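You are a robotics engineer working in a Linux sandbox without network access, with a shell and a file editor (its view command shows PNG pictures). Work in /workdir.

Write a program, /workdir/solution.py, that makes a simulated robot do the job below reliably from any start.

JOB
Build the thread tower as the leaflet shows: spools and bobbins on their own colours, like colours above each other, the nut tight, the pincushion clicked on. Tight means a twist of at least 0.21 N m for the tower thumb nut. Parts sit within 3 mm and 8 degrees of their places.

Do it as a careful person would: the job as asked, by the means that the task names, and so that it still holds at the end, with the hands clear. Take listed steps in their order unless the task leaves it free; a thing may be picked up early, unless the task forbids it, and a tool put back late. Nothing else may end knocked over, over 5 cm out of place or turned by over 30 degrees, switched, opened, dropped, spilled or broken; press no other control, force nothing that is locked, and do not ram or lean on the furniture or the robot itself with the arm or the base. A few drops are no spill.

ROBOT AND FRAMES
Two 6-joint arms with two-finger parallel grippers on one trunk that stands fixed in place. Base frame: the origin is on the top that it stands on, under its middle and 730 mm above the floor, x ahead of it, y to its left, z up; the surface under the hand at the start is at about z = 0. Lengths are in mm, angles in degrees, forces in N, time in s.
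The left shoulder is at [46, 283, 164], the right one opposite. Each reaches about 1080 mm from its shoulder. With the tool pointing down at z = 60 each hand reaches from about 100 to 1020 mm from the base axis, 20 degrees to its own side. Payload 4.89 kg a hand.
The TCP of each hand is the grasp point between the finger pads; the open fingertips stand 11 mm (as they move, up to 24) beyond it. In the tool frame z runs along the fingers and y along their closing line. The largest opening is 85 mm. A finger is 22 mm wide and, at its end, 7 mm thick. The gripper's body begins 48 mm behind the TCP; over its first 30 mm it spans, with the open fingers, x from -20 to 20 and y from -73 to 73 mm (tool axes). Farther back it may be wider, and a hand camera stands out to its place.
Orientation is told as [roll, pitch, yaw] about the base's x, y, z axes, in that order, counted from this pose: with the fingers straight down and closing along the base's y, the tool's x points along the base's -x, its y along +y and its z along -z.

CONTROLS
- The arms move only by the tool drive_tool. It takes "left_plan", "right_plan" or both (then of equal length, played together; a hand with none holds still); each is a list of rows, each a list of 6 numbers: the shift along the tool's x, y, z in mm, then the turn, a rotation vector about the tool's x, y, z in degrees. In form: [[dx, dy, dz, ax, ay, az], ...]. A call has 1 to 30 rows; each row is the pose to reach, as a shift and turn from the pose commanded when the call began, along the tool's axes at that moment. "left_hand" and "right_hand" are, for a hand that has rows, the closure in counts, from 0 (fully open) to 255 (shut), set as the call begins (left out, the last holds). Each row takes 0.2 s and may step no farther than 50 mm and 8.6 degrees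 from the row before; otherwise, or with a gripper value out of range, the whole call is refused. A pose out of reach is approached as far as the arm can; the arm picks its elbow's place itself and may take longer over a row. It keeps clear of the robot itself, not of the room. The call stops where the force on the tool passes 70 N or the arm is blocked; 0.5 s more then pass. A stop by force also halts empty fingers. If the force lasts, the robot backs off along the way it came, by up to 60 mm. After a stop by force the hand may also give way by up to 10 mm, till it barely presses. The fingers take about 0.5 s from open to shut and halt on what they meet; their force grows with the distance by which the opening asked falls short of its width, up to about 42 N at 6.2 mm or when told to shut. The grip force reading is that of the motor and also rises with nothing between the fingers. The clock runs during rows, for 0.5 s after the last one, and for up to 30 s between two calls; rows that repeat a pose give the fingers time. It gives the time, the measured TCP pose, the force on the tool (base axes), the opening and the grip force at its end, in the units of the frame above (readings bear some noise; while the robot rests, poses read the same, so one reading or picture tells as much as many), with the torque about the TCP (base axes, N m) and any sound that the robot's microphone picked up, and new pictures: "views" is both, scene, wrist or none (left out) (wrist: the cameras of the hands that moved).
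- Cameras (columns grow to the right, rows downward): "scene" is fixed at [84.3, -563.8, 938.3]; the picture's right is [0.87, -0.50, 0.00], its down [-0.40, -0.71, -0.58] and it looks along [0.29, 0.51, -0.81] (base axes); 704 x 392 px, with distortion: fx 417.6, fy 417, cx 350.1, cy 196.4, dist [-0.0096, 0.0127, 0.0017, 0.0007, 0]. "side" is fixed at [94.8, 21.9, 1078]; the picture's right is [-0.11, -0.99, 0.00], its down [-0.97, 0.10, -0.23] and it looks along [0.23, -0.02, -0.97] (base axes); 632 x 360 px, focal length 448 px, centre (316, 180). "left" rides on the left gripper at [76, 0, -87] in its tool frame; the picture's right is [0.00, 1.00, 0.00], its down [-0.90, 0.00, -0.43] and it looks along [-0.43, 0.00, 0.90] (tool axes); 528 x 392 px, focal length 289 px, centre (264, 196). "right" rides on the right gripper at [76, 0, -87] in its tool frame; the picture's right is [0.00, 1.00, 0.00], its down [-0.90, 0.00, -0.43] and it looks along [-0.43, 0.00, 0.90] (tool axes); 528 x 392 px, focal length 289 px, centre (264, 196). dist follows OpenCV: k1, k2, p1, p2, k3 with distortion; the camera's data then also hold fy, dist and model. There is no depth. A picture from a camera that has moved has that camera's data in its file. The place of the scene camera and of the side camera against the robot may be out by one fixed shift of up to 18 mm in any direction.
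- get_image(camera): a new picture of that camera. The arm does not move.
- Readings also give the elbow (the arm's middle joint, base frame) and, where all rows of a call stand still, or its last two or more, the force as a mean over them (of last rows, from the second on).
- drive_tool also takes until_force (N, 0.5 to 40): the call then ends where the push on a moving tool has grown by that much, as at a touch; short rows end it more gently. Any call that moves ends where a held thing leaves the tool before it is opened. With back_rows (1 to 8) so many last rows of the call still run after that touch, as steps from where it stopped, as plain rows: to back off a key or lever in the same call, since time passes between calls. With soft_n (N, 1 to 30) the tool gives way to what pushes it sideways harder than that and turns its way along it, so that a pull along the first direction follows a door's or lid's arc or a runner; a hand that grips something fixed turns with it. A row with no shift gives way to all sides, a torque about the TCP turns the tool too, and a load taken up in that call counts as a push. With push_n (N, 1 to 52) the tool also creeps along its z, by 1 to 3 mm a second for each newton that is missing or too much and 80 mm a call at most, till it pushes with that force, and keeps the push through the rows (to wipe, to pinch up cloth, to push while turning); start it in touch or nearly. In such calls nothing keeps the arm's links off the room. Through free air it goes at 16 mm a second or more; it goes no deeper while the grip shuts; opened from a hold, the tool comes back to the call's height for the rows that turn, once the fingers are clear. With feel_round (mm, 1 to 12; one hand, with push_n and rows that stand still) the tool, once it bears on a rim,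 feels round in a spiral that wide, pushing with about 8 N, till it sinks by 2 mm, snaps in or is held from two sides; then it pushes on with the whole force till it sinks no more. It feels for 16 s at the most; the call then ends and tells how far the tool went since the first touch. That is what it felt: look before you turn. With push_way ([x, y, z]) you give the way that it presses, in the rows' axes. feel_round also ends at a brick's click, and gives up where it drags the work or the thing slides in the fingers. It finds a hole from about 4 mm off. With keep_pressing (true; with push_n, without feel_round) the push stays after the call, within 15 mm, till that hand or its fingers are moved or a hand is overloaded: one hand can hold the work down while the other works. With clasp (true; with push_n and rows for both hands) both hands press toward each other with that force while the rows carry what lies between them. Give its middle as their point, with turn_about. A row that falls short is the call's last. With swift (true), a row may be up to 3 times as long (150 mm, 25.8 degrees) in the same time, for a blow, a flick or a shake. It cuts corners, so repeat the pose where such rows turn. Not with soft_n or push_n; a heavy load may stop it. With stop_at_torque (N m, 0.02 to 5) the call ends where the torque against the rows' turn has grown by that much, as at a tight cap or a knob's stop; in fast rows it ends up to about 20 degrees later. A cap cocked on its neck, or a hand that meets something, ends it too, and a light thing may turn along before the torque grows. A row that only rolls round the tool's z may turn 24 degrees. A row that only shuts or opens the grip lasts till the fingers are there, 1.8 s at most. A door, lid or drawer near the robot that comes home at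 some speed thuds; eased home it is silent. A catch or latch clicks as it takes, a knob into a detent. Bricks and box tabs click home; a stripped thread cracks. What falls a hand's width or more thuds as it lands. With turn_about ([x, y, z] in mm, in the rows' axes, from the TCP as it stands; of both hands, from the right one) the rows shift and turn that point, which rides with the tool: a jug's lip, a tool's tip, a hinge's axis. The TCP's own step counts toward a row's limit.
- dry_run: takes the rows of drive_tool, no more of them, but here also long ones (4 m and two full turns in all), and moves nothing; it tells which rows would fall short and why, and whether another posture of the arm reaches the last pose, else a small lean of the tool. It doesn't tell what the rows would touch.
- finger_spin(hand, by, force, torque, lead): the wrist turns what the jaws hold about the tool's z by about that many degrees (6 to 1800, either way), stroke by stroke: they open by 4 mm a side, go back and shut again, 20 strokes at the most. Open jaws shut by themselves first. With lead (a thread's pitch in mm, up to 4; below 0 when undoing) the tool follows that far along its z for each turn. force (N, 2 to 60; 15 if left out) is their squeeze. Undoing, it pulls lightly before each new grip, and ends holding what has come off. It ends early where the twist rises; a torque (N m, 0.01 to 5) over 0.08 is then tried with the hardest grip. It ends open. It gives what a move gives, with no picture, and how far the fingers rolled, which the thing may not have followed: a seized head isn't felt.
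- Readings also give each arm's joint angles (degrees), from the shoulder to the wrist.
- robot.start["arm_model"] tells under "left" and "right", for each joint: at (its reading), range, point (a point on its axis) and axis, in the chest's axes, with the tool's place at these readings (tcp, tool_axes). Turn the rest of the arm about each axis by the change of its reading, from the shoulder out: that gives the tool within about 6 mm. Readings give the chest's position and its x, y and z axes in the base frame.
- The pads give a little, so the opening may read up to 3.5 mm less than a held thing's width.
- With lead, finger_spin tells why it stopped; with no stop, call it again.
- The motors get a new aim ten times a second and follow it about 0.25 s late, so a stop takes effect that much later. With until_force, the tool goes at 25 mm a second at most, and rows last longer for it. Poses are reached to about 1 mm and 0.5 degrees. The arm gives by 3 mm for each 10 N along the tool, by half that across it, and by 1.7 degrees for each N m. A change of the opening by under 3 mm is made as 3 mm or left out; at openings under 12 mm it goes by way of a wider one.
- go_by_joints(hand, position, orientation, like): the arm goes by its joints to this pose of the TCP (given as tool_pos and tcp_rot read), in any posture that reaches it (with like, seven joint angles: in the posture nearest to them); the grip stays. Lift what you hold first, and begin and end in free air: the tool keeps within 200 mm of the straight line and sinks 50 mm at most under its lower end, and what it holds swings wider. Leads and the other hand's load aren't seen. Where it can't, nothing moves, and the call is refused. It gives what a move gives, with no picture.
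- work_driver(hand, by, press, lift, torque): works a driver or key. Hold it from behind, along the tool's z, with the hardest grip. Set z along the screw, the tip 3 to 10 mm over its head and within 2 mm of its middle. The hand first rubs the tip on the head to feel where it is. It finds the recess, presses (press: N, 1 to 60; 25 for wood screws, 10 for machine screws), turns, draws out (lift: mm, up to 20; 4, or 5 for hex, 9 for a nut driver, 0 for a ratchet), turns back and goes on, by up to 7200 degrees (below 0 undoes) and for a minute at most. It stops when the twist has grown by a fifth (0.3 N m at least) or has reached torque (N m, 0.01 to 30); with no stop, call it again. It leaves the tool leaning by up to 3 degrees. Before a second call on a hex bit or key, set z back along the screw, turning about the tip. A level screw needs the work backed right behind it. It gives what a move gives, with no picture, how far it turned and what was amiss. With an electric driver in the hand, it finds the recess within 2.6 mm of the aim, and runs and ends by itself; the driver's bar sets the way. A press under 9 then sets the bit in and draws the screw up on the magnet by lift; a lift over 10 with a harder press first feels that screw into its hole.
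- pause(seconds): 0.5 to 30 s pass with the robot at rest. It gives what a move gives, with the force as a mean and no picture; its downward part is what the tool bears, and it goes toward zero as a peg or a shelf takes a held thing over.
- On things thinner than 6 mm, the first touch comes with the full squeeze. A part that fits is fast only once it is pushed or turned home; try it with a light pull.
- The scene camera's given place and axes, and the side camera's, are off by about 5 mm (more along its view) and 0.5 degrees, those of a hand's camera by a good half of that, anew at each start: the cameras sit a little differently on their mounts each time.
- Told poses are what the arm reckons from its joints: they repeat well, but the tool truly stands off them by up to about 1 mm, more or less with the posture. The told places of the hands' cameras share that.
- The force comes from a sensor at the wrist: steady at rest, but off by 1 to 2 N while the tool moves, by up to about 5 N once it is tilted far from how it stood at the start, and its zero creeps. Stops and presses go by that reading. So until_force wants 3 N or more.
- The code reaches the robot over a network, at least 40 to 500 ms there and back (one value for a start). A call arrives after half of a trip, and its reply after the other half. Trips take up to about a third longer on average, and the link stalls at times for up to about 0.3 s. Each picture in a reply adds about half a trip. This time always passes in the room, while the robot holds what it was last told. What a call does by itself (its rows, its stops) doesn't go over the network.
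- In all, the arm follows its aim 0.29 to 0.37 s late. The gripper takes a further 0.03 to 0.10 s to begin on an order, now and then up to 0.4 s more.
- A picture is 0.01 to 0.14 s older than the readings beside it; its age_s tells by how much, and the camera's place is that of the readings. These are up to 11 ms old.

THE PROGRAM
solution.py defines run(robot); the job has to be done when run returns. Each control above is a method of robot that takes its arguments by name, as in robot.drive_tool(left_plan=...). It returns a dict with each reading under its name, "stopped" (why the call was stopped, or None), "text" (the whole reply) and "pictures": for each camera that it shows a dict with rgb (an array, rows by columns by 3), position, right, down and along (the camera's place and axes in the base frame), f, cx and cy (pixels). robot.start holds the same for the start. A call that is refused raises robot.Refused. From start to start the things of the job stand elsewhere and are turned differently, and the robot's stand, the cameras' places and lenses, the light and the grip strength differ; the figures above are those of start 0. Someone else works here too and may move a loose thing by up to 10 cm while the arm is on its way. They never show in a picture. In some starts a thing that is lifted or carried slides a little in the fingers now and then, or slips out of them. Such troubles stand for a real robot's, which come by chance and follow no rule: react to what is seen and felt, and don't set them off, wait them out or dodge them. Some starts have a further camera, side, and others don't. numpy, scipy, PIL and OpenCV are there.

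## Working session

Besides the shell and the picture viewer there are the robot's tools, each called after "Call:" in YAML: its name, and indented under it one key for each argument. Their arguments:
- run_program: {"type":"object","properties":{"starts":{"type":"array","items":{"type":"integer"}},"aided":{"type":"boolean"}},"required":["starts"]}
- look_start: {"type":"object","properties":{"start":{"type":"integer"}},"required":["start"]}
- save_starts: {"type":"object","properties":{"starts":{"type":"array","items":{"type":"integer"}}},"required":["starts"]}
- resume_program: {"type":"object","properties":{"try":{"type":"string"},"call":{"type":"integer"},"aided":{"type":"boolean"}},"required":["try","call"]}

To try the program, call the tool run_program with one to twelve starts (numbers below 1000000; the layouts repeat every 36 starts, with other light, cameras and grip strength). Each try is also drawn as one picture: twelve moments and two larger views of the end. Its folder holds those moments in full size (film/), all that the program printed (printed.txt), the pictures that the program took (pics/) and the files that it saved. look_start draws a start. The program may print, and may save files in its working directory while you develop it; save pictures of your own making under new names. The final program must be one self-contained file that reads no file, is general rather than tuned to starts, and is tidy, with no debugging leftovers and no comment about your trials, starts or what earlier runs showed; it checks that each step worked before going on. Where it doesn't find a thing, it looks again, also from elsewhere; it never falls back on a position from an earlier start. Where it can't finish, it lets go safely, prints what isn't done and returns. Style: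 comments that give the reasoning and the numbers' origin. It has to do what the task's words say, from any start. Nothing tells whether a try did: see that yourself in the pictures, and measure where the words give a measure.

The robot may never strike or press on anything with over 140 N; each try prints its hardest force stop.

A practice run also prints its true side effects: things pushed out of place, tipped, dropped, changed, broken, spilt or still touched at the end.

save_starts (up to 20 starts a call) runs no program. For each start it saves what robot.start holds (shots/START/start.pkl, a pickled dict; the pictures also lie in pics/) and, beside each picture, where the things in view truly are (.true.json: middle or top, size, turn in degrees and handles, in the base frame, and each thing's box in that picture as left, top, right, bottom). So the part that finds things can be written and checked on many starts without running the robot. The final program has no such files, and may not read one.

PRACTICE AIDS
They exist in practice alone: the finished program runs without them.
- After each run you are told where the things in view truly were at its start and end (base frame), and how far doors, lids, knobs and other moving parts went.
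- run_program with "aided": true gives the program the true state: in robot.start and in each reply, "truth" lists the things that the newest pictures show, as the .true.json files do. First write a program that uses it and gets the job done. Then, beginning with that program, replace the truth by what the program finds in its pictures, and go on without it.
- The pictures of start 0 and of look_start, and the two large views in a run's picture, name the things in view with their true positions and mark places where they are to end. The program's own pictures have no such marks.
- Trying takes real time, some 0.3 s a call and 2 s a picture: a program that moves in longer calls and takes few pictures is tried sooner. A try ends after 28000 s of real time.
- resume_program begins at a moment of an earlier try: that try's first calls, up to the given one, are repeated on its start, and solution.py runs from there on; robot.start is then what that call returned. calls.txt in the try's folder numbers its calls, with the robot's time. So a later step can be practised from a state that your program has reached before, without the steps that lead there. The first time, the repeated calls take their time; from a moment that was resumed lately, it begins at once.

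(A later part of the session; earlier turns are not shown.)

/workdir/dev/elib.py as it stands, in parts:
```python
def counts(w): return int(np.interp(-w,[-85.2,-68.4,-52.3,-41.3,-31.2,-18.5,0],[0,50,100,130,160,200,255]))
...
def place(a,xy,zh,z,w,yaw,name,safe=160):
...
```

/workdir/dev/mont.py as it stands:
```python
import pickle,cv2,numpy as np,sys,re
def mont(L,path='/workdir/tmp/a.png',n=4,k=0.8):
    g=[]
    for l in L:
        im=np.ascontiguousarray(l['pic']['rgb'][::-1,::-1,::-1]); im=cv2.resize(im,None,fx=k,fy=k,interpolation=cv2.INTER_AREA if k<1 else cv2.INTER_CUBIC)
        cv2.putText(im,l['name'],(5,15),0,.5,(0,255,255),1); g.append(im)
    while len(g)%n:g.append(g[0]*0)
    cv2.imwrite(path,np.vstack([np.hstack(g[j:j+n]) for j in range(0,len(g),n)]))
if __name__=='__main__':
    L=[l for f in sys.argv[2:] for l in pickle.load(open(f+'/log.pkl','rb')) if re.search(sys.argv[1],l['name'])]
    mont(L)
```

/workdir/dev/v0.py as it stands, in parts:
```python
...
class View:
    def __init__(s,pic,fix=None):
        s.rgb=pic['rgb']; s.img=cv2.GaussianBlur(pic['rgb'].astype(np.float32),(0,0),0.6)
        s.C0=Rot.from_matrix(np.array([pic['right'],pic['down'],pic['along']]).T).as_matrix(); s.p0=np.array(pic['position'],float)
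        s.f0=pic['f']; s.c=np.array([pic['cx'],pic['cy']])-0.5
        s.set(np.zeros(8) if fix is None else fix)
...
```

View /workdir/tmp/a.png

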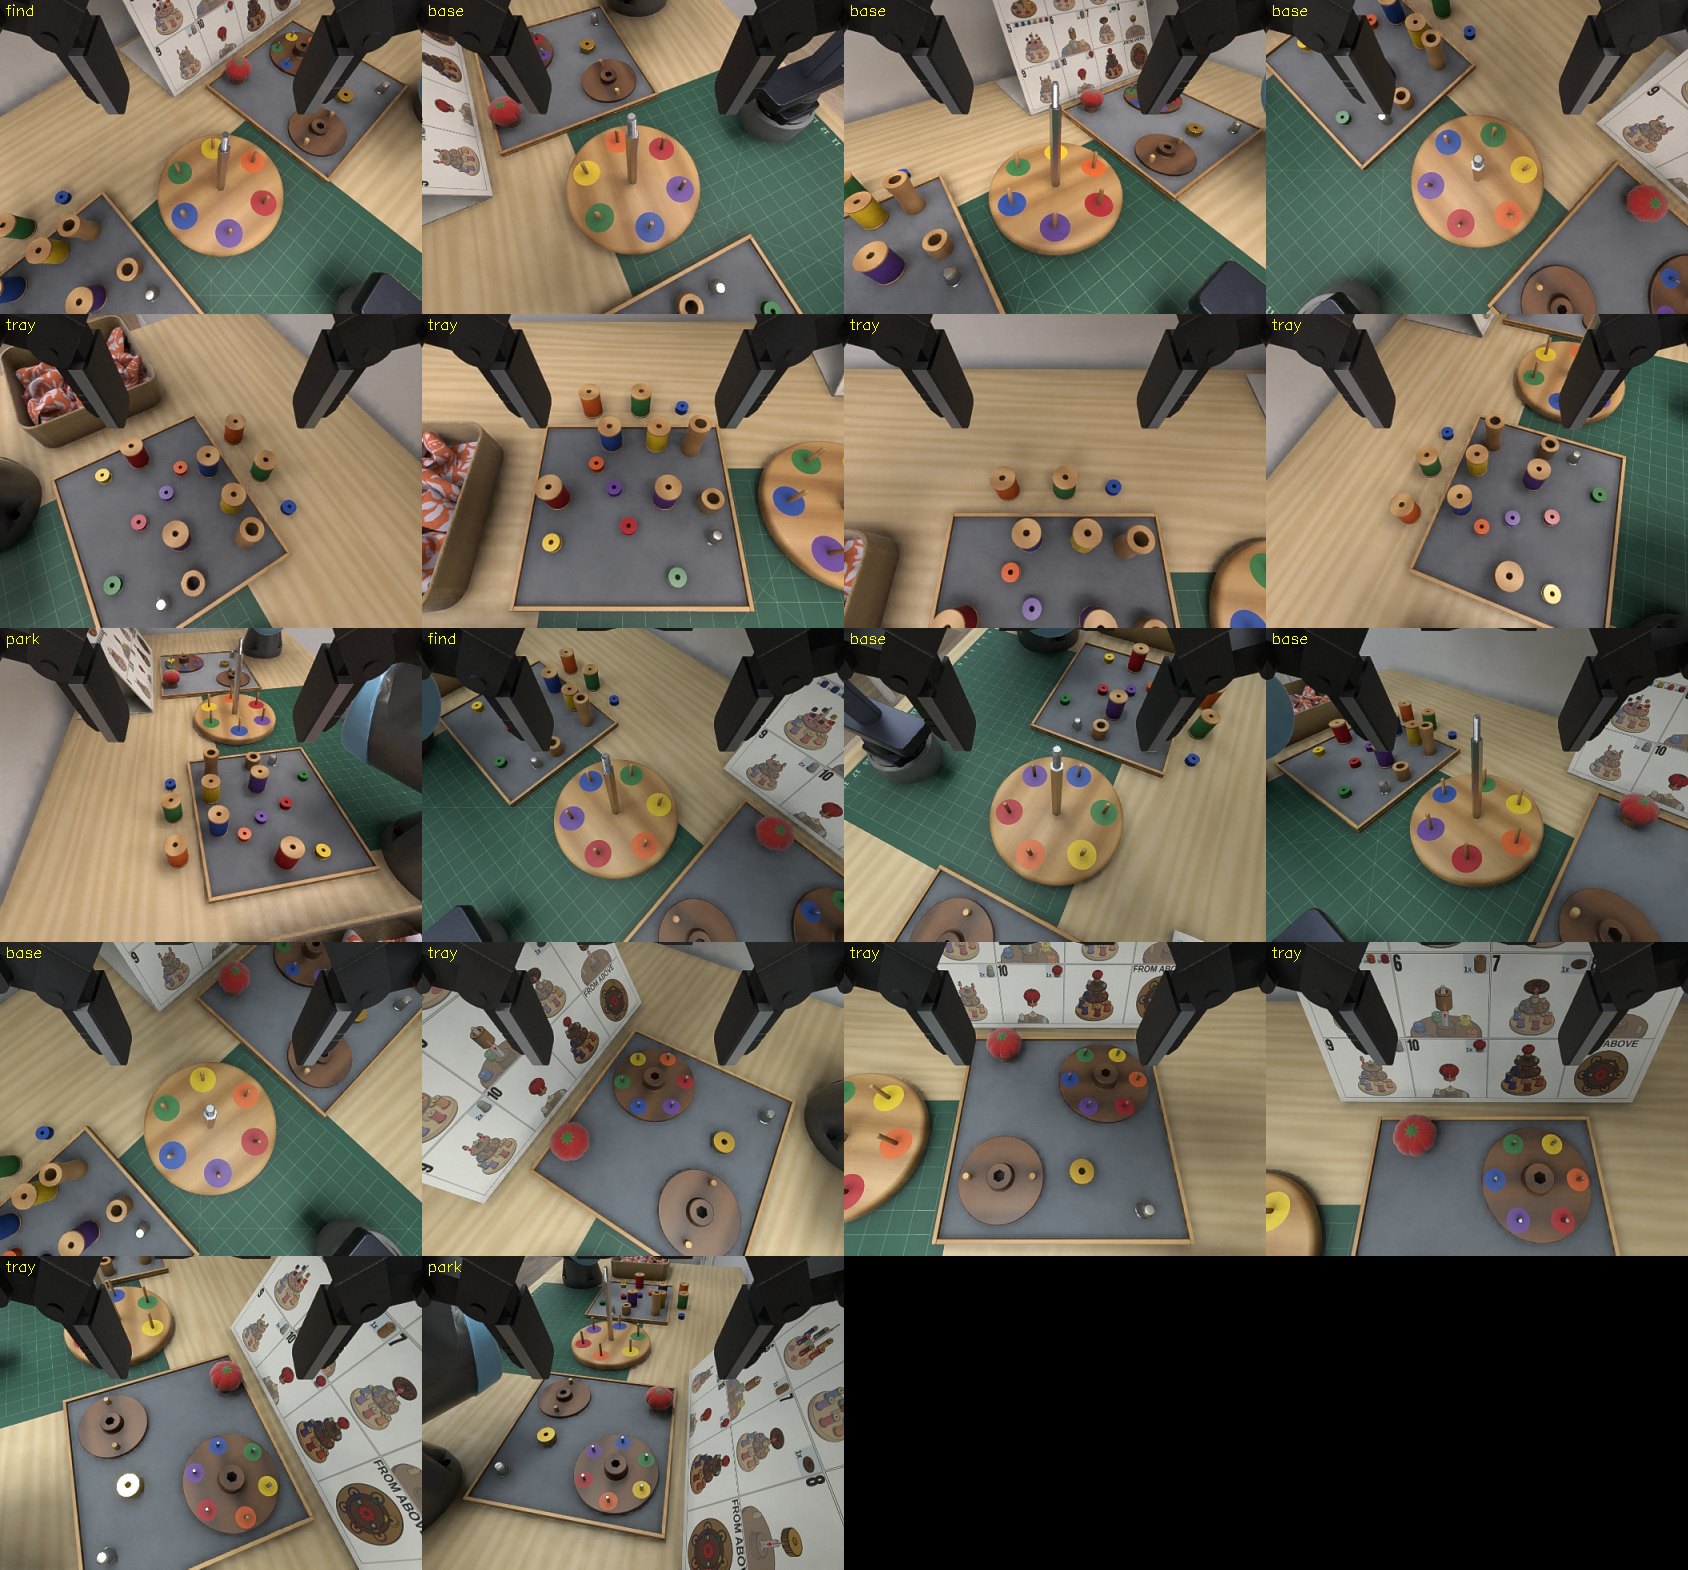

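```bash
cd /workdir && python3 dev/mont.py 'over|after' runs/006_start0 runs/007_start0 runs/009_start0 && python3 - <<'E'
import pickle,sys
sys.path.insert(0,'dev')
from mont import mont
L=[l for f in('006','007','009') for l in pickle.load(open(f'runs/{f}_start0/log.pkl','rb'))]
print([ (i,l['name']) for i,l in enumerate(L)])
E
cat dev/e5.py dev/e6.py dev/e8.py
```

```text
[(0, 'long over'), (1, 'long down'), (2, 'feel'), (3, 'long down2'), (4, 'feel'), (5, 'long down2'), (6, 'long after'), (7, 'tier hover'), (8, 'tier grasp'), (9, 'tier over'), (10, 'tier down'), (11, 'feel'), (12, 'tier down2'), (13, 'feel'), (14, 'tier down2'), (15, 'tier after'), (16, 'bobbin hover'), (17, 'bobbin grasp'), (18, 'bobbin over'), (19, 'bobbin down'), (20, 'bobbin after'), (21, 'bobbin hover'), (22, 'bobbin grasp'), (23, 'bobbin over'), (24, 'bobbin down'), (25, 'feel'), (26, 'bobbin down2'), (27, 'bobbin after'), (28, 'short hover'), (29, 'short grasp'), (30, 'short over'), (31, 'short down'), (32, 'feel'), (33, 'short down2'), (34, 'short after'), (35, 'top hover'), (36, 'top grasp'), (37, 'top over'), (38, 'top down'), (39, 'top after'), (40, 'nut hover'), (41, 'nut grasp'), (42, 'nut over'), (43, 'side'), (44, 'nut down'), (45, 'side'), (46, 'side'), (47, 'side'), (48, 'nut'), (49, 'nut'), (50, 'thimble hover'), (51, 'thimble grasp'), (52, 'thimble over'), (53, 'thimble down'), (54, 'thimble after'), (55, 'side'), (56, 'cushion hover'), (57, 'cushion grasp'), (58, 'cushion over'), (59, 'side'), (60, 'side'), (61, 'side'), (62, 'pushed'), (63, 'end'), (64, 'side')]
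def counts(w): return int(np.interp(-w,[-85.2,-68.4,-52.3,-41.3,-31.2,-18.5,0],[0,50,100,130,160,200,255]))
def pick(a,xy,ztip,w,yaw,name,safe=160):
    a.move([*xy,ztip+24+55],rot(0,0,yaw),grip=counts(w+14),hold=1,views='wrist',name=name+' hover',turn=8.5)
    a.move([*xy,ztip+24],step=15)
    a.move(grip=255,hold=1,views='wrist',name=name+' grasp')
    a.move([*xy,safe],step=25)
def place(a,xy,zh,z,w,yaw,name,safe=160):
    a.move([*xy,safe],rot(0,0,yaw),turn=8.5)
    a.move([*xy,zh+24],hold=1,views='wrist',name=name+' over')
    L=a.move([*xy,z+24-4],step=5,until_force=4,views='wrist',name=name+' down')
    for k in range(2):
      if a.pose()[0][2]>z+24+2.5:
        a.move(hold=1,push_n=8,feel_round=4,name='feel',views='wrist')
        a.move([*a.cp[:2],z+24-4],step=5,until_force=6,views='wrist',name=name+' down2')
    a.move(grip=counts(w+14))
    a.move([*xy,max(safe,zh+50)],views='wrist',name=name+' after',hold=1)
def run(robot):
    l=A(robot,'left'); r=A(robot,'right')
    r.move([380,-380,260])
    BL=np.array([320.2,-40.1]);BR=np.array([319.4,-38.3])
    e=lambda a:np.array([np.cos(np.radians(a)),np.sin(np.radians(a))])
    place(l,BL,186+44+8,22+44,28,-45,'long',270)
    l.move([380,330,260],rot())
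    pick(r,[411.7,-380],17,32,0,'tier',240); place(r,BR,186+10+8,86+10,32,0,'tier',240)
    r.move([380,-380,260])
    pick(l,[229,221],8.5,20,0,'bobbin'); place(l,BL+50*e(90),94+1.5+24,94+1.5,20,-90,'bobbin')
    l.move([307,295,160],rot())
    pick(l,[307,295],8.5,20,0,'bobbin'); l.move([250,40,160],rot(0,0,-30)); place(l,BL+50*e(150)+[1.5,0],94+1.5+24,94+1.5,20,-30,'bobbin')
    l.move([300,130,160],rot())
    pick(l,[342,132],17,28,0,'short',240); place(l,BL,186+10+8,112+10,28,-45,'short',240)
    l.move([380,330,260],rot())
    pick(r,[274.3,-243.1],16,28,90,'top',240); place(r,BR,186+9+8,140+9,28,90,'top',240)
    r.move([380,-330,260],rot())
    save(); print(' '*1500)
def run(robot):
    l=A(robot,'left'); r=A(robot,'right')
    l.move([320,90,190],rot(0,-55,-90),grip=0)
    pick(r,[314.4,-332.2],9.5,29,0,'nut',240)
    r.move([*BR,240],rot(0,0,90))
    r.move([*BR,186+2.5+24+6],hold=1,views='wrist',name='nut over')
    l.move(views='wrist',name='side')
    r.move([*BR,158+2.5+24-4],step=3,until_force=4,views='wrist',name='nut down')
    l.move(views='wrist',name='side')
    r.move(hold=1,push_n=6,name='push')
    spin(r,by=360,lead=1.25)
    l.move(views='wrist',name='side')
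    spin(r,by=1800,lead=1.25)
    l.move(views='wrist',name='side')
    r.move(views='wrist',name='nut')
    save(); print(' '*1500)
def extra(L): print('     TEXT',[l for l in L['text'].split('\n') if not l.startswith(('left_','right_','chest','time'))],[k for k in L if not k.startswith(('left_','right_','chest','time'))])
def run(robot):
    l=A(robot,'left'); r=A(robot,'right')
    for i in range(3):
        if spin(r,by=1800,lead=1.25,torque=0.32)['stopped']: break
    r.move(r.cp+[0,0,60],views='wrist',name='nut')
    r.move([320,-300,240],rot())
    pick(r,[310.8,-384.2],10,18,0,'thimble',240); place(r,BR+39*e(-90)+[-.5,-.5],148+3+18,148+3,18,90,'thimble',240)
    l.move(views='wrist',name='side')
    r.move([380,-240,240],rot())
    pick(r,[419.4,-238],17,51,0,'cushion',250)
    r.move([*(BR-.5),250],rot(0,0,90))
    r.move([*(BR-.5),186+10+24+6],hold=1,views='wrist',name='cushion over')
    l.move(views='wrist',name='side')
    extra(r.move([*(BR-.5),173+10+24-8],step=3,until_force=4,name='cushion down'))
    l.move(views='wrist',name='side')
    for f in (8,14,20,28,36):
        extra(r.move(hold=4,push_n=f,name='push%d'%f))
    l.move(views='wrist',name='side')
    r.move(views='wrist',name='pushed')
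    extra(r.move(r.cp+[0,0,6],step=1,until_force=3,name='pull'))
    r.move(grip=0,name='open')
    r.move(r.cp+[0,0,60],views='wrist',name='end')
    l.move(views='wrist',name='side')
    save(); print(' '*1500)
```

```bash
cd /workdir && python3 - <<'E'
import pickle,sys
sys.path.insert(0,'dev')
from mont import mont
L=[l for f in('006','007','009') for l in pickle.load(open(f'runs/{f}_start0/log.pkl','rb'))]
mont([L[i] for i in (0,6,7,9,15,16,18,20,30,34,35,37,39,40,42,49,50,52,54,56,58,63,64,61)],k=0.75)
E
```

```text
(no output)
```

View /workdir/tmp/a.png

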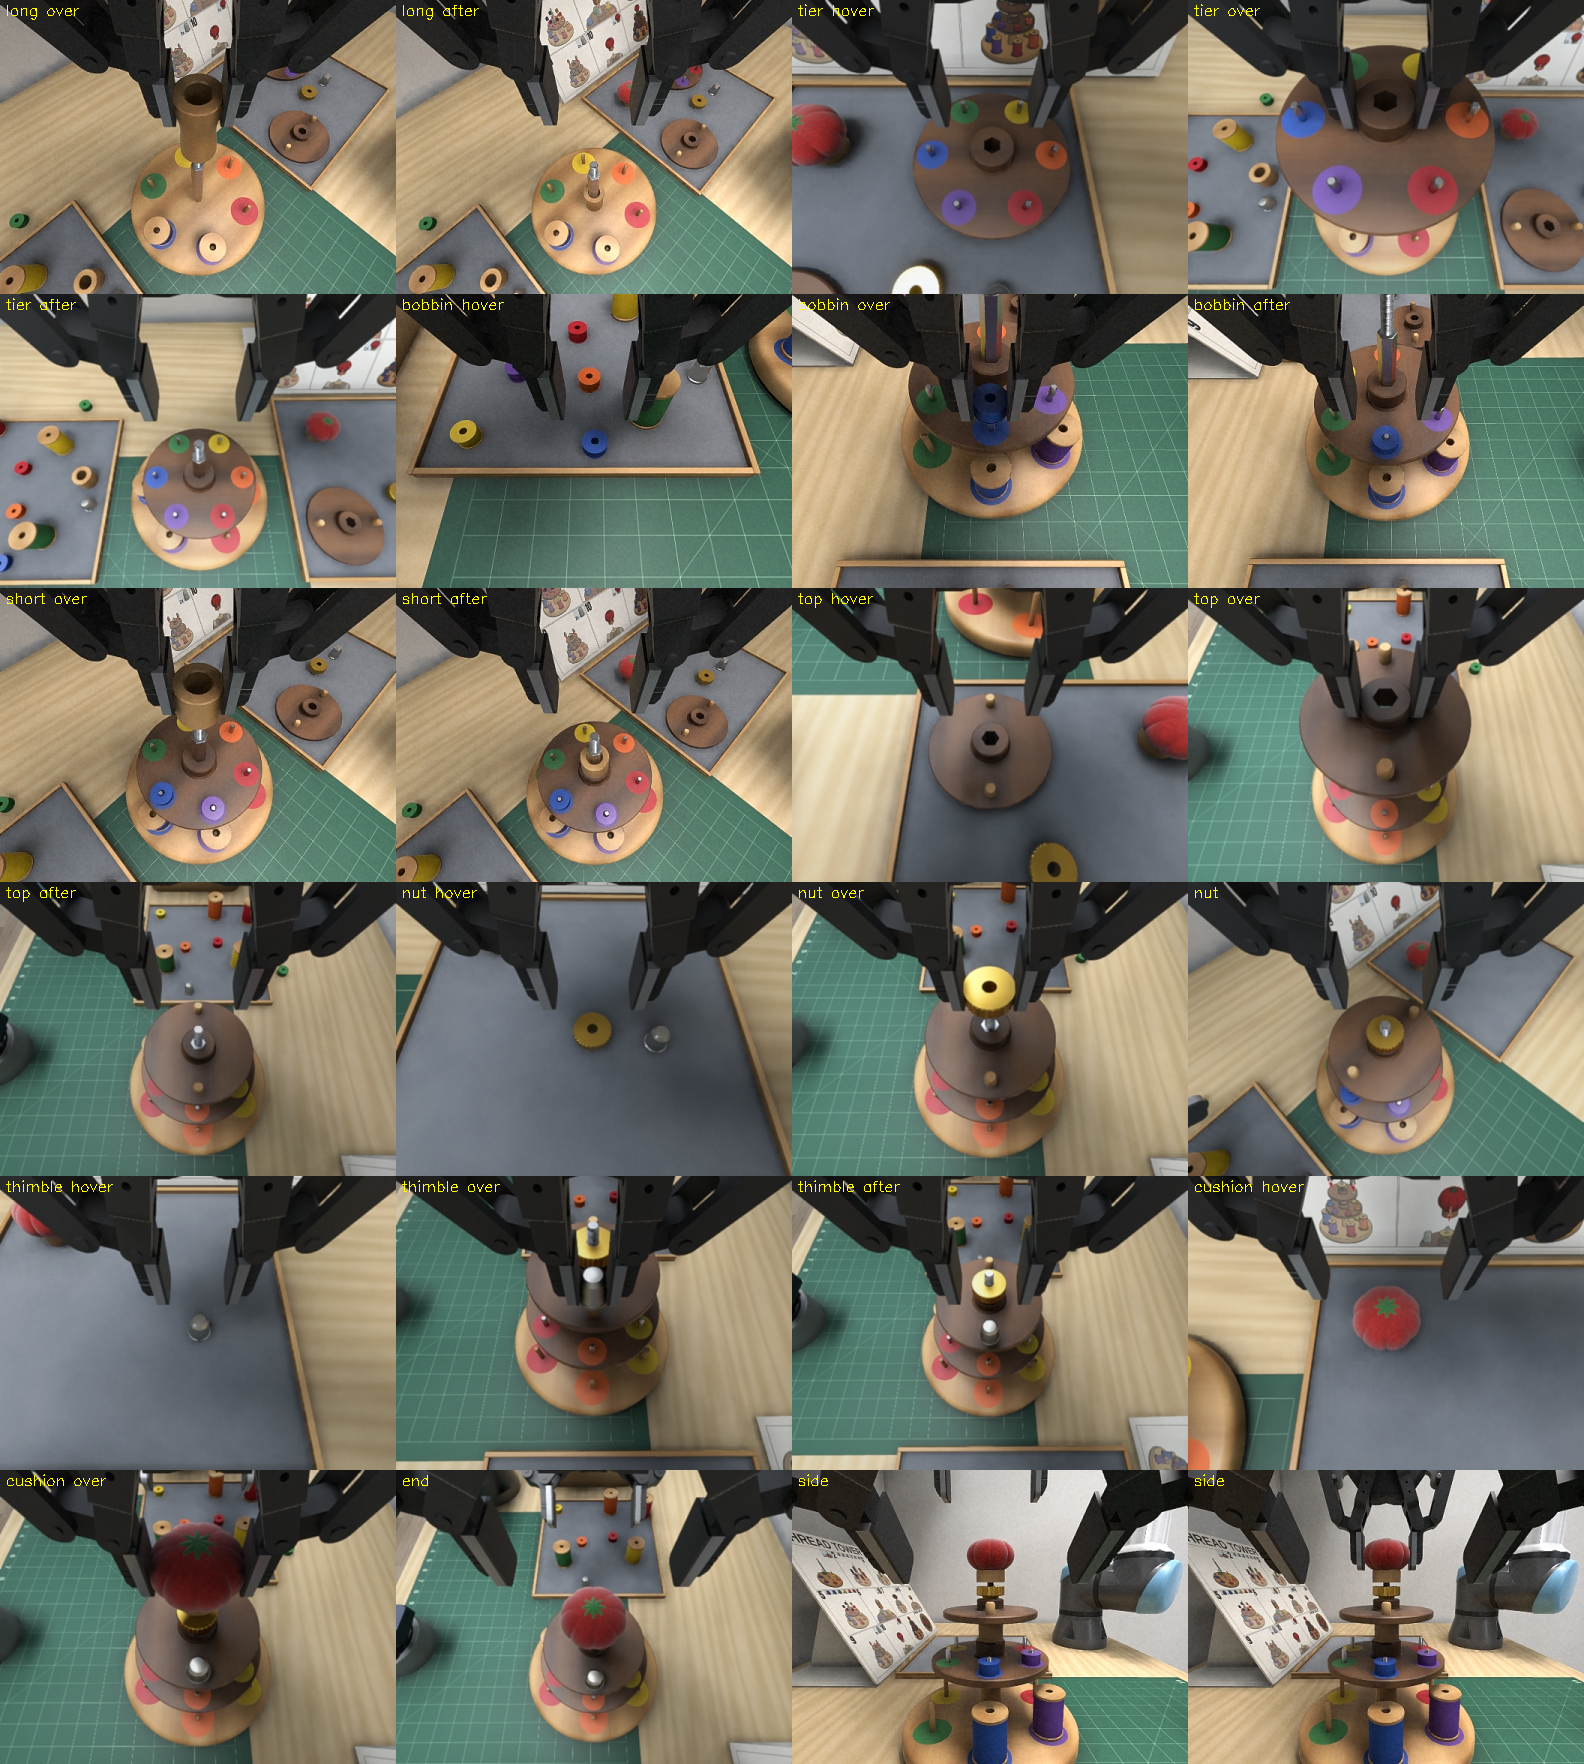

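```bash
mkdir -p /workdir/src && cd /workdir && cat > src/p1.py <<'E'
"""Build the thread tower with two arms, guided by the two hand cameras.

Lengths are in mm, angles in degrees, forces in N.  The sizes of the parts
were measured on close pictures and with the jaws.
"""
from dataclasses import dataclass

import cv2
import numpy as np
from scipy.optimize import linear_sum_assignment
from scipy.spatial.transform import Rotation


# ---------------------------------------------------------------- the parts

@dataclass(frozen=True, eq=False)
class Kind:
    """The shape of a part.  Heights count from its foot."""
    name: str
    count: int
    body: tuple          # stacked cylinders (radius, top) that enclose it
    rims: tuple          # (radius, height, arc, bulge): edges round its axis
    flanks: tuple = ()   # (radius, height, radius, height): sides in outline
    spots: tuple = None  # (how many, distance from the axis, radius, height)
    width: float = 0.0   # what the jaws read when they hold it
    tip: float = 0.0     # height at which the fingertips take it

    @property
    def radius(self):
        return max(radius for radius, _ in self.body)

    @property
    def height(self):
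        return self.body[-1][1]


# Arcs of a rim, counted from the side that faces the camera.
ALL, FAR, NEAR = (0, 360), (80, 280), (-60, 60)

BASE = Kind("base", 1, ((100, 22), (7, 186)), (), spots=(6, 70, 20, 22))
SPOOL = Kind("spool", 6, ((16, 46),),
             ((15.7, 46, ALL, 0), (3.75, 46, ALL, 0), (15.7, 0, NEAR, 0)),
             ((15, 6, 15, 36),), width=31.8, tip=24)
BOBBIN = Kind("bobbin", 6, ((10.3, 11.7),),
              ((10.25, 11.7, FAR, 0), (3.05, 11.7, ALL, 0), (10.25, 0, NEAR, 0)),
              ((10.1, 1, 10.1, 10),), width=20.4, tip=2)
LONG = Kind("long column", 1, ((14, 64),),
            ((13.7, 64, ALL, 0), (7.35, 64, ALL, 0), (14, 0, NEAR, 0)),
            width=26.4, tip=44)
SHORT = Kind("short column", 1, ((14, 28),),
             ((13.7, 28, ALL, 0), (7.35, 28, ALL, 0), (14, 0, NEAR, 0)),
             ((14, 3, 14, 25),), width=27.6, tip=10)
TIER = Kind("bobbin tier", 1, ((66, 8), (17, 26)),
            ((16, 26, FAR, 0),), spots=(6, 50, 13, 8), width=34.1, tip=12)
TOP = Kind("thimble tier", 1, ((52, 7), (15, 19)),
           ((52, 7, FAR, 0), (52, 0, NEAR, 0), (14, 19, ALL, 0), (6.5, 19, ALL, 0)),
           spots=(2, 39, 4.2, 19), width=30.0, tip=9)
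NUT = Kind("thumb nut", 1, ((14.5, 14),),
           ((14.5, 14, ALL, 0), (4, 14, ALL, 0), (14.5, 4, NEAR, 0)), width=28.8, tip=2.5)
THIMBLE = Kind("thimble", 2, ((9.5, 22),),
               ((9.5, 0.5, (-100, 100), 0), (7, 17.5, FAR, 4)),
               ((8.4, 4, 7, 16),), width=17.3, tip=3)
CUSHION = Kind("pincushion", 1, ((26, 45),),
               ((25.5, 27, ALL, 18.4),), width=50.4, tip=13)
LOOSE_KINDS = (SPOOL, BOBBIN, LONG, SHORT, TIER, TOP, NUT, THIMBLE, CUSHION)

# The colours counter-clockwise round the base and the tier, with their hues.
COLOURS = ("orange", "yellow", "green", "blue", "purple", "red")
HUES = np.array([19, 47, 130, 222, 272, 356])
LEVELS = (0.0, 7.0)  # a part stands on the table or on a tray's floor


# ----------------------------------------------------------------- geometry

def frame(place=(0, 0, 0), yaw=0.0, lean=0.0):
    """A 4 x 4 pose, turned about z by yaw and then about its own y by lean."""
    return shifted(place, Rotation.from_euler("ZY", [yaw, lean], degrees=True).as_rotvec(degrees=True))


def shifted(shift, turn=(0, 0, 0)):
    """A 4 x 4 pose from a shift and a rotation vector."""
    pose = np.eye(4)
    pose[:3, :3] = cv2.Rodrigues(np.radians(np.asarray(turn, float)))[0]
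    pose[:3, 3] = shift
    return pose


def upright_frames(places, yaws):
    """Many poses at once, each turned about z only."""
    poses = np.tile(np.eye(4, dtype=np.float32), (len(places), 1, 1))
    poses[:, :3, 0], poses[:, :3, 1], poses[:, :3, 3] = heading(yaws), heading(yaws + 90), places
    return poses


def apply(pose, points):
    return np.asarray(points, float) @ pose[:3, :3].T + pose[:3, 3]


def heading(angle):
    angle = np.radians(angle)
    return np.stack([np.cos(angle), np.sin(angle), np.zeros_like(angle)], -1)


def azimuth(vector):
    return np.degrees(np.arctan2(vector[..., 1], vector[..., 0]))


def wrapped(angle, period=360):
    return (angle + period / 2) % period - period / 2


inverse, norm = np.linalg.inv, np.linalg.norm


def rim_edge(radius, height, arc, bulge, eye):
    """Points and tangents of a circle, or of the outline of a dome that bulges by so much."""
    count = int(np.clip(radius * np.radians(arc[1] - arc[0]) / 2, 16 * (arc[1] - arc[0]) / 360, 28))
    angles = np.interp(np.arange(count) + 0.5, [0, count], arc)
    # Squeezed into a unit ball, the dome shows a circle that faces the eye.
    scale = np.array([radius, radius, max(bulge, 1e-3)])
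    sight = np.array([norm(eye[:2]), 0, eye[2] - height]) / scale
    far = norm(sight)
    axes = np.array([[sight[2] / far, 0, -sight[0] / far], [0, 1, 0], [0, 0, 0]]) * np.sqrt(1 - far ** -2)
    points = (heading(angles) @ axes + sight / far ** 2) * scale + [0, 0, height]
    return np.stack([points, heading(angles + 90) @ axes * scale])


def flank_edges(low_radius, low, high_radius, high, eye):
    """Points and tangents of the two lines along which the eye grazes a cone."""
    at_eye = low_radius + (high_radius - low_radius) * (eye[2] - low) / (high - low)
    angle = np.degrees(np.arccos(np.clip(at_eye / (norm(eye[:2]) + 1e-6), -1, 1)))
    lines = []
    for way in heading(np.array([angle, -angle])):
        start, end = way * low_radius + [0, 0, low], way * high_radius + [0, 0, high]
        points = np.linspace(start, end, int(np.clip((high - low) / 3, 3, 6)))
        lines.append(np.stack([points, np.broadcast_to(end - start, points.shape)]))
    return np.concatenate(lines, 1)


def outline(kind, eye):
    """The edges of a part as [points, tangents], seen from eye; all in the part's frame."""
    facing = frame(yaw=azimuth(eye))[:3, :3]
    edges = [rim_edge(*rim, eye) @ facing.T for rim in kind.rims]
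    edges += [flank_edges(*flank, eye) @ facing.T for flank in kind.flanks]
    if kind.spots:
        count, distance, radius, height = kind.spots
        for index in range(count):
            spot = rim_edge(radius, height, ALL, 0, eye)
            spot[0] += distance * heading(360 / count * index)
            edges.append(spot)
    return np.concatenate(edges, 1)


def hidden(points, eye, cylinders):
    """Which points lie behind one of the upright cylinders (x, y, radius, bottom, top)."""
    sight = eye - points
    behind = np.zeros(len(points), bool)
    for x, y, radius, bottom, top in cylinders:
        enter, leave = np.sort(np.clip((np.array([[bottom], [top]]) - points[:, 2]) / sight[:, 2], 0, 1), 0)
        offset = [x, y] - points[:, :2]
        nearest = np.clip((offset * sight[:, :2]).sum(1) / (sight[:, :2] ** 2).sum(1), enter, leave)
        behind |= (leave > enter + 0.01) & (norm(offset - nearest[:, None] * sight[:, :2], axis=1) < radius + 1)
    return behind


def fingertip(opening):
    """How far the fingertips stand beyond the TCP: they swing on links 57.5 mm long."""
    return np.sqrt(57.5 ** 2 - (opening / 2 - 5.7) ** 2) - 33


def finger_sections(opening):
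    """Corners of cross-sections of both fingers in the tool frame: [finger, section, corner]."""
    pad, tip = opening / 2, fingertip(opening)
    sections = ((tip, 11, pad, pad + 7), (tip - 15, 11, pad, pad + 8), (tip - 30, 11, pad, pad + 13),
                (tip - 40, 14, pad, pad + 25), (tip - 50, 19.5, pad - 2, pad + 31), (-62, 19.5, 8, 73))
    return np.array([[[(x, side * y, z) for x in (-half, half) for y in (inner, outer)]
                      for z, half, inner, outer in sections] for side in (-1, 1)])


# ----------------------------------------------------------------- pictures

class View:
    """One picture of a hand camera, ready for matching outlines."""

    def __init__(self, picture, arm):
        self.arm, self.tool = arm, arm.told_tool
        axes = np.array([picture["right"], picture["down"], picture["along"]], float).T
        self.told = shifted(picture["position"], Rotation.from_matrix(axes).as_rotvec(degrees=True))
        self.focus = picture["f"]
        self.centre = np.array([picture["cx"], picture["cy"]]) - 0.5  # counted from a pixel's middle
        self.rgb = cv2.GaussianBlur(np.asarray(picture["rgb"], np.float32), (0, 0), 0.7)

        # Where the scene shows: not at the border and not behind the fingers.
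        self.free = np.zeros(self.rgb.shape[:2], np.uint8)
        self.free[3:-3, 3:-3] = 1
        for finger in self.pixels(apply(inverse(self.told @ arm.mount) @ self.tool, finger_sections(arm.opening))):
            for lower, upper in zip(finger, finger[1:]):
                cv2.fillConvexPoly(self.free, cv2.convexHull(np.vstack([lower, upper]).round().astype(np.int32)), 0)

        # The direction of each edge as a doubled angle, so that dark-to-light and light-to-dark agree.
        # Slopes well over the grain (3 grey levels a pixel) all count alike, whatever the light.
        slope = cv2.Sobel(self.rgb, -1, 1, 0, scale=1 / 8) + 1j * cv2.Sobel(self.rgb, -1, 0, 1, scale=1 / 8)
        doubled = (slope ** 2).mean(2)
        self.field = (doubled / (np.abs(doubled) + 3.0 ** 2) * self.free).astype(np.complex64)

    @property
    def pose(self):
        return shifted(self.arm.offset) @ self.told @ self.arm.mount

    @property
    def eye(self):
        return self.pose[:3, 3]

    def pixels(self, seen):
        """Pixels of points given in the camera's frame."""
        return self.centre + self.focus * seen[..., :2] / np.maximum(seen[..., 2:], 1)

    def cells(self, column, row):
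        height, width = self.free.shape
        return (np.clip(row + 0.5, 0, height - 1).astype(np.int32) * width
                + np.clip(column + 0.5, 0, width - 1).astype(np.int32))

    def shows(self, points, cylinders=()):
        pixels = self.pixels(apply(inverse(self.pose), points))
        return (self.free.take(self.cells(*pixels.T)) > 0) & ~hidden(points, self.eye, cylinders)

    def colours(self, points, cylinders=()):
        pixels = self.pixels(apply(inverse(self.pose), points[self.shows(points, cylinders)]))
        return self.rgb.reshape(-1, 3)[self.cells(*pixels.T)]

    def agreement(self, poses, edges):
        """For many poses at once: how much of the outline runs along edges, and how much is in view."""
        to_camera = inverse(self.pose).astype(np.float32)[:3] @ poses
        points = np.c_[edges[0], np.ones(edges.shape[1])].T.astype(np.float32)
        tangents = edges[1].T.astype(np.float32)
        x, y, z = (to_camera[:, axis] @ points for axis in range(3))
        dx, dy, dz = (to_camera[:, axis, :3] @ tangents for axis in range(3))
        x, y = x / np.maximum(z, 1), y / np.maximum(z, 1)
        dx, dy = dx - x * dz, dy - y * dz
        cells = self.cells(x * self.focus + float(self.centre[0]), y * self.focus + float(self.centre[1]))
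        field = self.field.take(cells)
        along = (field.real * (dy * dy - dx * dx) - field.imag * 2 * dx * dy) / (dx * dx + dy * dy + 1e-9)
        return along.mean(1), self.free.take(cells).mean(1)

    def nearest_edges(self, pixels, normals, reach):
        """Distance along each normal to the best edge within reach, and how clear that edge is (0 to 1)."""
        steps = np.arange(-reach - 0.75, reach + 0.76, 0.25)
        profile = 0
        for aside in (-0.8, 0, 0.8):
            spots = (pixels + aside * normals[:, ::-1] * [-1, 1])[:, None] + steps[:, None] * normals[:, None]
            profile = profile + cv2.remap(self.rgb, spots.astype(np.float32), None, cv2.INTER_CUBIC,
                                          borderMode=cv2.BORDER_REPLICATE) / 3
        slope, steps = norm(profile[:, 4:] - profile[:, :-4], axis=2), steps[3:-3]
        before, middle, after = slope[:, :-2], slope[:, 1:-1], slope[:, 2:]
        merit = np.sqrt(middle) * (middle >= before) * (middle > after) * np.exp(-0.5 * (steps / reach) ** 2)
        best = np.arange(len(pixels)), merit.argmax(1)
        bend = np.minimum(before[best] - 2 * middle[best] + after[best], -1e-6)
        found = merit[best] > 0
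        distance = np.where(found, steps[best[1]] + 0.125 * (before[best] - after[best]) / bend, 0)
        field = self.field.take(self.cells(*(pixels + distance[:, None] * normals).T))
        clarity = (field * (normals[:, 0] - 1j * normals[:, 1]) ** 2).real
        return distance, np.clip(1.5 * clarity, 0, 1) * found


def visible_outline(kind, pose, view, cylinders=()):
    """The part of the outline that the view can show, and its share of the whole."""
    edges = outline(kind, apply(inverse(pose), view.eye))
    shown = view.shows(apply(pose, edges[0]), cylinders)
    return edges[:, shown], shown.mean()


def fit_outlines(views, outlines, to_cameras, spread, reach):
    """Find the numbers for which the outlines lie on the pictures' edges.

    to_cameras(numbers) gives the part's pose in each camera; the numbers start at 0 and are
    expected within spread.  Returns them and the share of the outlines that found its edge.
    """
    numbers, spread = np.zeros(len(spread)), np.asarray(spread, float)
    used = [index for index, edges in enumerate(outlines) if edges.shape[1]]
    if not used:
        return numbers, 0.0
    ends = np.cumsum([outlines[index].shape[1] for index in used])[:-1]

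    def project(values, ahead=0.0):
        poses = to_cameras(values)
        return np.vstack([views[index].pixels(apply(poses[index], outlines[index][0] + ahead * outlines[index][1]))
                          for index in used])

    for span in np.geomspace(reach, 1.5, 5):
        pixels = project(numbers)
        normals = (project(numbers, 0.001) - pixels)[:, ::-1] * [1, -1]
        normals /= norm(normals, axis=1, keepdims=True) + 1e-12
        distance, clarity = np.hstack([views[index].nearest_edges(*piece, span) for index, *piece
                                       in zip(used, np.split(pixels, ends), np.split(normals, ends))])
        slopes = np.stack([((project(numbers + 0.01 * unit) - pixels) * normals).sum(1) / 0.01
                           for unit in np.eye(len(numbers))], 1)
        step = np.zeros(len(numbers))
        for scale in span / np.array([1, 2, 3, 4, 4]):
            # An edge is good to half a pixel; one far from what the others say hardly counts.
            weight = clarity / (1 + ((distance - slopes @ step) / scale) ** 2) ** 2 / 0.5 ** 2
            step = np.linalg.solve(slopes.T @ (slopes * weight[:, None]) + np.diag(spread ** -2),
                                   slopes.T @ (weight * distance) - numbers / spread ** 2)
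        numbers += step
    return numbers, float(np.mean(clarity * np.exp(-0.5 * ((distance - slopes @ step) / 0.8) ** 2)))


@dataclass(eq=False)
class Part:
    kind: Kind
    place: np.ndarray    # middle of its foot
    yaw: float = 0.0     # direction of its first spot: the orange disc or a peg
    quality: float = 0.0
    shown: float = 0.0
    colour: int = None

    @property
    def pose(self):
        return frame(self.place, self.yaw)

    @property
    def name(self):
        return self.kind.name if self.colour is None else f"{COLOURS[self.colour]} {self.kind.name}"

    def cylinders(self):
        x, y, z = self.place
        tops = [top for _, top in self.kind.body]
        return [(x, y, radius, z + bottom, z + top) for (radius, top), bottom in zip(self.kind.body, [0] + tops)]


def measure(part, views, cylinders=(), reach=4.0, rise=0.01):
    """The part as the views show it, starting from where it is believed to be."""
    outlines, shares = zip(*(visible_outline(part.kind, part.pose, view, cylinders) for view in views))
    cameras = [inverse(view.pose) for view in views]

    def to_cameras(change):
        pose = shifted(part.place + change[:3], (0, 0, part.yaw + change[3]))
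        return [camera @ pose for camera in cameras]

    change, quality = fit_outlines(views, outlines, to_cameras, (5, 5, rise, 5 if part.kind.spots else 0.01), reach)
    return Part(part.kind, part.place + change[:3], part.yaw + change[3], quality, sum(shares), part.colour)


def peaks(kind, views, low, high, level, pitch, count):
    """The places between two corners where the round edges of a kind agree best with all views."""
    xs, ys = (np.arange(a, b + pitch, pitch) for a, b in zip(low, high))
    places = np.stack(np.meshgrid(xs, ys, [level], indexing="ij"), -1).reshape(-1, 3)
    edges = outline(kind, np.array([140.0, 0, 300]))  # the camera's usual slant, 25 degrees
    total, shown = sum(np.array(view.agreement(upright_frames(places, azimuth(view.eye - places)), edges))
                       for view in views)
    score = (total / (shown + 0.5)).astype(np.float32).reshape(len(xs), len(ys))
    score = np.where(score == cv2.dilate(score, np.ones((7, 7))), score, 0).ravel()
    best = np.argsort(-score)[:count]
    return places[best], score[best]


def candidates(kind, views, low, high, levels=LEVELS, pitch=2.5):
    """Likely parts of a kind between two corners, the best first."""
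    found = []
    for level in levels:
        if not kind.spots:
            places, scores = peaks(kind, views, low, high, level, pitch, kind.count + 3)
            found += [Part(kind, place) for place in places[scores > 0.15]]
            continue
        # Find one colour disc, or else the rims, and then try every turn about that place.
        count, distance, radius, height = kind.spots
        rims, distance = (((radius, height, ALL, 0),), distance) if count == 6 else (kind.rims, 0)
        seeds, _ = peaks(Kind("seed", 1, (), rims), views, low, high, level, pitch, 2 * count)
        yaws = np.tile(np.arange(0.0, 360, 2), len(seeds))
        places = np.repeat(seeds, 180, 0) - distance * heading(yaws)
        edges = outline(kind, np.array([0.0, 0, 300]))
        total, shown = sum(np.array(view.agreement(upright_frames(places, yaws), edges)) for view in views)
        best = np.argmax(total / (shown + 0.5))
        found.append(Part(kind, places[best], yaws[best]))
    return sorted((measure(part, views) for part in found), key=lambda part: -part.quality)


def hue_of(colours):
    """Hue and saturation of some pixels.  Glare washes colours out, so the purest half decides."""
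    if len(colours) < 4:
        return 0.0, 0.0
    hue, saturation, _ = cv2.cvtColor(colours[None] / 255, cv2.COLOR_RGB2HSV)[0].T
    pure = saturation >= np.median(saturation)
    hue = hue[pure]
    typical = hue[np.abs(wrapped(hue[:, None] - hue)).sum(1).argmin()]
    return float(typical), float(np.median(saturation[pure]))


def thread_hue(part, views, cylinders=()):
    """The colour of a spool's side or of a bobbin's top."""
    colours = []
    for view in views:
        facing = azimuth(view.eye - part.place)
        if part.kind is not SPOOL:
            points = 0.65 * part.kind.radius * heading(np.arange(0, 360, 20)) + [0, 0, part.kind.height]
        elif norm((view.eye - part.place)[:2]) > 0.25 * view.eye[2]:  # from straight above only wood shows
            points = np.vstack([15 * heading(facing + np.arange(-40, 41, 16)) + [0, 0, z] for z in (12, 20, 28)])
        else:
            points = np.zeros((0, 3))
        colours.append(view.colours(part.place + points, cylinders))
    return hue_of(np.vstack(colours))


def turn_to_orange(part, views, cylinders=()):
    """Set the yaw of the base or the tier to its orange disc.  Returns the misfit of the hues."""
    _, distance, radius, height = part.kind.spots
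    ring = 0.87 * radius * heading(np.arange(0, 360, 15)) + [0, 0, height]
    hues, purity = np.transpose([
        hue_of(np.vstack([view.colours(part.place + distance * heading(part.yaw + 60 * index) + ring, cylinders)
                          for view in views])) for index in range(6)])
    misfits = [np.average(np.abs(wrapped(hues - np.roll(HUES, turn))), weights=purity + 1e-6) for turn in range(6)]
    part.yaw = wrapped(part.yaw + 60 * np.argmin(misfits))
    return min(misfits)


def calibrate(arm, views, base):
    """Find how the camera really sits on the hand: so that all views agree on the base's six discs.

    The mount is told to about 3 mm and 0.3 degrees; each posture adds a few tenths of a mm.
    Returns the base as this arm sees it.
    """
    outlines = [visible_outline(BASE, base.pose, view, base.cylinders()[1:])[0] for view in views]
    cameras = [view.pose for view in views]

    def to_cameras(change):
        mount = shifted(change[:3], change[3:6])
        return [inverse(camera @ mount) @ shifted(base.place + [*change[6:8], 0] + posture, (0, 0, base.yaw + change[8]))
                for camera, posture in zip(cameras, change[9:].reshape(-1, 3))]

    spread = [3] * 3 + [0.3] * 3 + [10, 10, 5] + [0.25] * 3 * len(views)
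    change, quality = fit_outlines(views, outlines, to_cameras, spread, 9.0)
    arm.mount = arm.mount @ shifted(change[:3], change[3:6])
    return Part(BASE, base.place + [*change[6:8], 0], base.yaw + change[8], quality)
E
cat > dev/t1.py <<'E'
import sys,pickle,time
sys.path.insert(0,'/workdir/src')
from p1 import *
np.set_printoptions(precision=2,suppress=True,linewidth=200)
class FA:
    def __init__(s,h): s.h=h; s.mount=np.eye(4); s.offset=np.zeros(3)
    def view(s,l):
        r=l['read']; s.opening=r[s.h+'_gripper_width']
        s.told_tool=shifted(r[s.h+'_tool_pos'],Rotation.from_euler('xyz',r[s.h+'_tcp_rot'],degrees=True).as_rotvec(degrees=True))@np.diag([-1.,1,-1,1])
        return View(l['pic'],s)
def load(k):
    L=pickle.load(open(f'/workdir/runs/010_start{k}/log.pkl','rb')); out={}
    for h,o in(('left',0),('right',9)):
        a=FA(h); t=time.time()
        v=a.view(L[o]); b=candidates(BASE,[v],(100,-250),(520,250),(0,))[0]; m=turn_to_orange(b,[v])
        V=[a.view(l) for l in L[o:o+4]]
        b2=calibrate(a,V,b); b3=calibrate(a,V,b2)
        if __name__=='__main__': print(k,h,b.place,round(b.yaw,1),round(b.quality,2),round(m,1),'|',b2.place,b3.place,round(b3.yaw,2),round(b2.quality,2),round(b3.quality,2),a.mount[:3,3],Rotation.from_matrix(a.mount[:3,:3]).as_rotvec(degrees=True),round(time.time()-t,1))
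        out[h]=(a,b3,[a.view(l) for l in L[o:o+9]])
    T={(t['name'],tuple(t['centre'])):t for l in L for t in l['read']['truth']}
    return out,list(T.values())
if __name__=='__main__':
  for k in (1,3,5,10,11,12,14,16):
    o,T=load(k); print('   ',T[0]['centre'],T[0]['yaw'])
E
python3 dev/t1.py
```

```text
1 left [358.17 -41.78  -0.  ] 85.4 0.85 22.6 | [357.2  -41.65  -0.  ] [357.21 -41.64  -0.  ] 85.84 0.94 0.94 [-0.43 -1.06 -1.93] [-0.08 -0.09 -0.48] 0.2
1 right [356.66 -41.11  -0.  ] 86.3 0.66 8.4 | [358.5 -42.   -0. ] [358.49 -42.03  -0.  ] 85.83 0.94 0.94 [ 0.62  0.75 -6.74] [-0.15 -0.25  0.36] 0.2
    [358.0, -41.0, 93.0] 86.0
3 left [273.24   6.56   0.  ] -95.4 0.73 5.1 | [272.22   8.35   0.  ] [272.22   8.35   0.  ] -95.34 0.96 0.96 [-1.03 -1.14  3.5 ] [0.29 0.18 0.06] 0.2
3 right [269.52   5.94   0.  ] -95.4 0.96 3.6 | [271.69   8.35   0.  ] [271.69   8.35   0.  ] -95.35 0.96 0.96 [-0.35  1.47  1.41] [-0.22  0.06  0.01] 0.2
    [271.0, 9.0, 93.0] -95.0
5 left [312.5   66.04  -0.  ] -91.6 0.89 4.7 | [309.67  70.32  -0.  ] [309.65  70.34  -0.  ] -91.56 0.93 0.93 [-0.29 -2.12 -2.18] [ 0.34  0.19 -0.04] 0.2
5 right [307.72  74.71   0.  ] -91.5 0.91 7.0 | [309.43  71.71   0.  ] [309.46  71.7    0.  ] -91.88 0.94 0.94 [1.23 0.32 0.66] [ 0.11 -0.55  0.25] 0.2
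    [310.0, 71.0, 93.0] -92.0
10 left [316.27 -29.69   0.  ] -84.5 0.92 6.9 | [315.73 -31.98   0.  ] [315.73 -31.99   0.  ] -84.67 0.95 0.95 [-2.54  1.35  2.12] [0.03 0.08 0.13] 0.2
10 right [317.8  -32.04  -0.  ] -84.5 0.67 15.5 | [316.89 -31.22  -0.  ] [316.87 -31.22  -0.  ] -84.58 0.91 0.91 [ 0.34  1.4  -6.69] [0.09 0.24 0.16] 0.2
    [316.0, -32.0, 93.0] -85.0
11 left [296.67  22.3    0.  ] 81.2 0.78 4.0 | [297.95  16.13   0.  ] [297.95  16.12   0.  ] 81.23 0.94 0.94 [-1.28  1.9   6.01] [-0.35 -0.33 -0.16] 0.2
11 right [302.07  21.32   0.  ] 81.1 0.64 3.3 | [299.28  17.39   0.  ] [299.27  17.4    0.  ] 81.18 0.96 0.96 [-0.97 -2.06  4.82] [ 0.45  0.07 -0.08] 0.2
    [298.0, 16.0, 93.0] 81.0
12 left [224.61 -92.9   -0.  ] 3.2 0.92 4.5 | [223.72 -89.49  -0.  ] [223.71 -89.46  -0.  ] 2.99 0.93 0.93 [ 2.75 -2.5  -1.05] [-0.02 -0.15  0.16] 0.2
12 right [224.67 -86.66  -0.  ] 2.8 0.92 3.7 | [223.96 -90.51  -0.  ] [223.97 -90.52  -0.  ] 2.82 0.96 0.96 [-1.68  0.49 -2.38] [ 0.47 -0.07 -0.02] 0.2
    [224.0, -89.0, 93.0] 3.0
14 left [215.07 -24.87  -0.  ] 175.8 0.94 4.5 | [216.15 -25.48  -0.  ] [216.16 -25.49  -0.  ] 176.08 0.96 0.96 [-0.69  0.09 -0.87] [-0.13  0.22 -0.26] 0.2
14 right [215.2  -26.38   0.  ] 176.0 0.75 2.8 | [215.68 -25.01   0.  ] [215.68 -25.     0.  ] 176.01 0.96 0.96 [ 0.91 -1.15  4.94] [-0.19  0.01 -0.02] 0.2
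    [216.0, -25.0, 93.0] 176.0
16 left [237.04 -46.74   0.  ] -90.4 0.6 4.1 | [239.01 -44.52   0.  ] [239.04 -44.54   0.  ] -90.11 0.93 0.93 [ 0.94 -1.39  6.25] [ 0.07  0.19 -0.32] 0.2
16 right [237.62 -43.29  -0.  ] -90.2 0.94 5.2 | [238.5  -45.57  -0.  ] [238.5  -45.57  -0.  ] -90.23 0.96 0.96 [-1.9  -0.69 -2.4 ] [-0.05 -0.07  0.04] 0.2
    [239.0, -44.0, 93.0] -90.0
```

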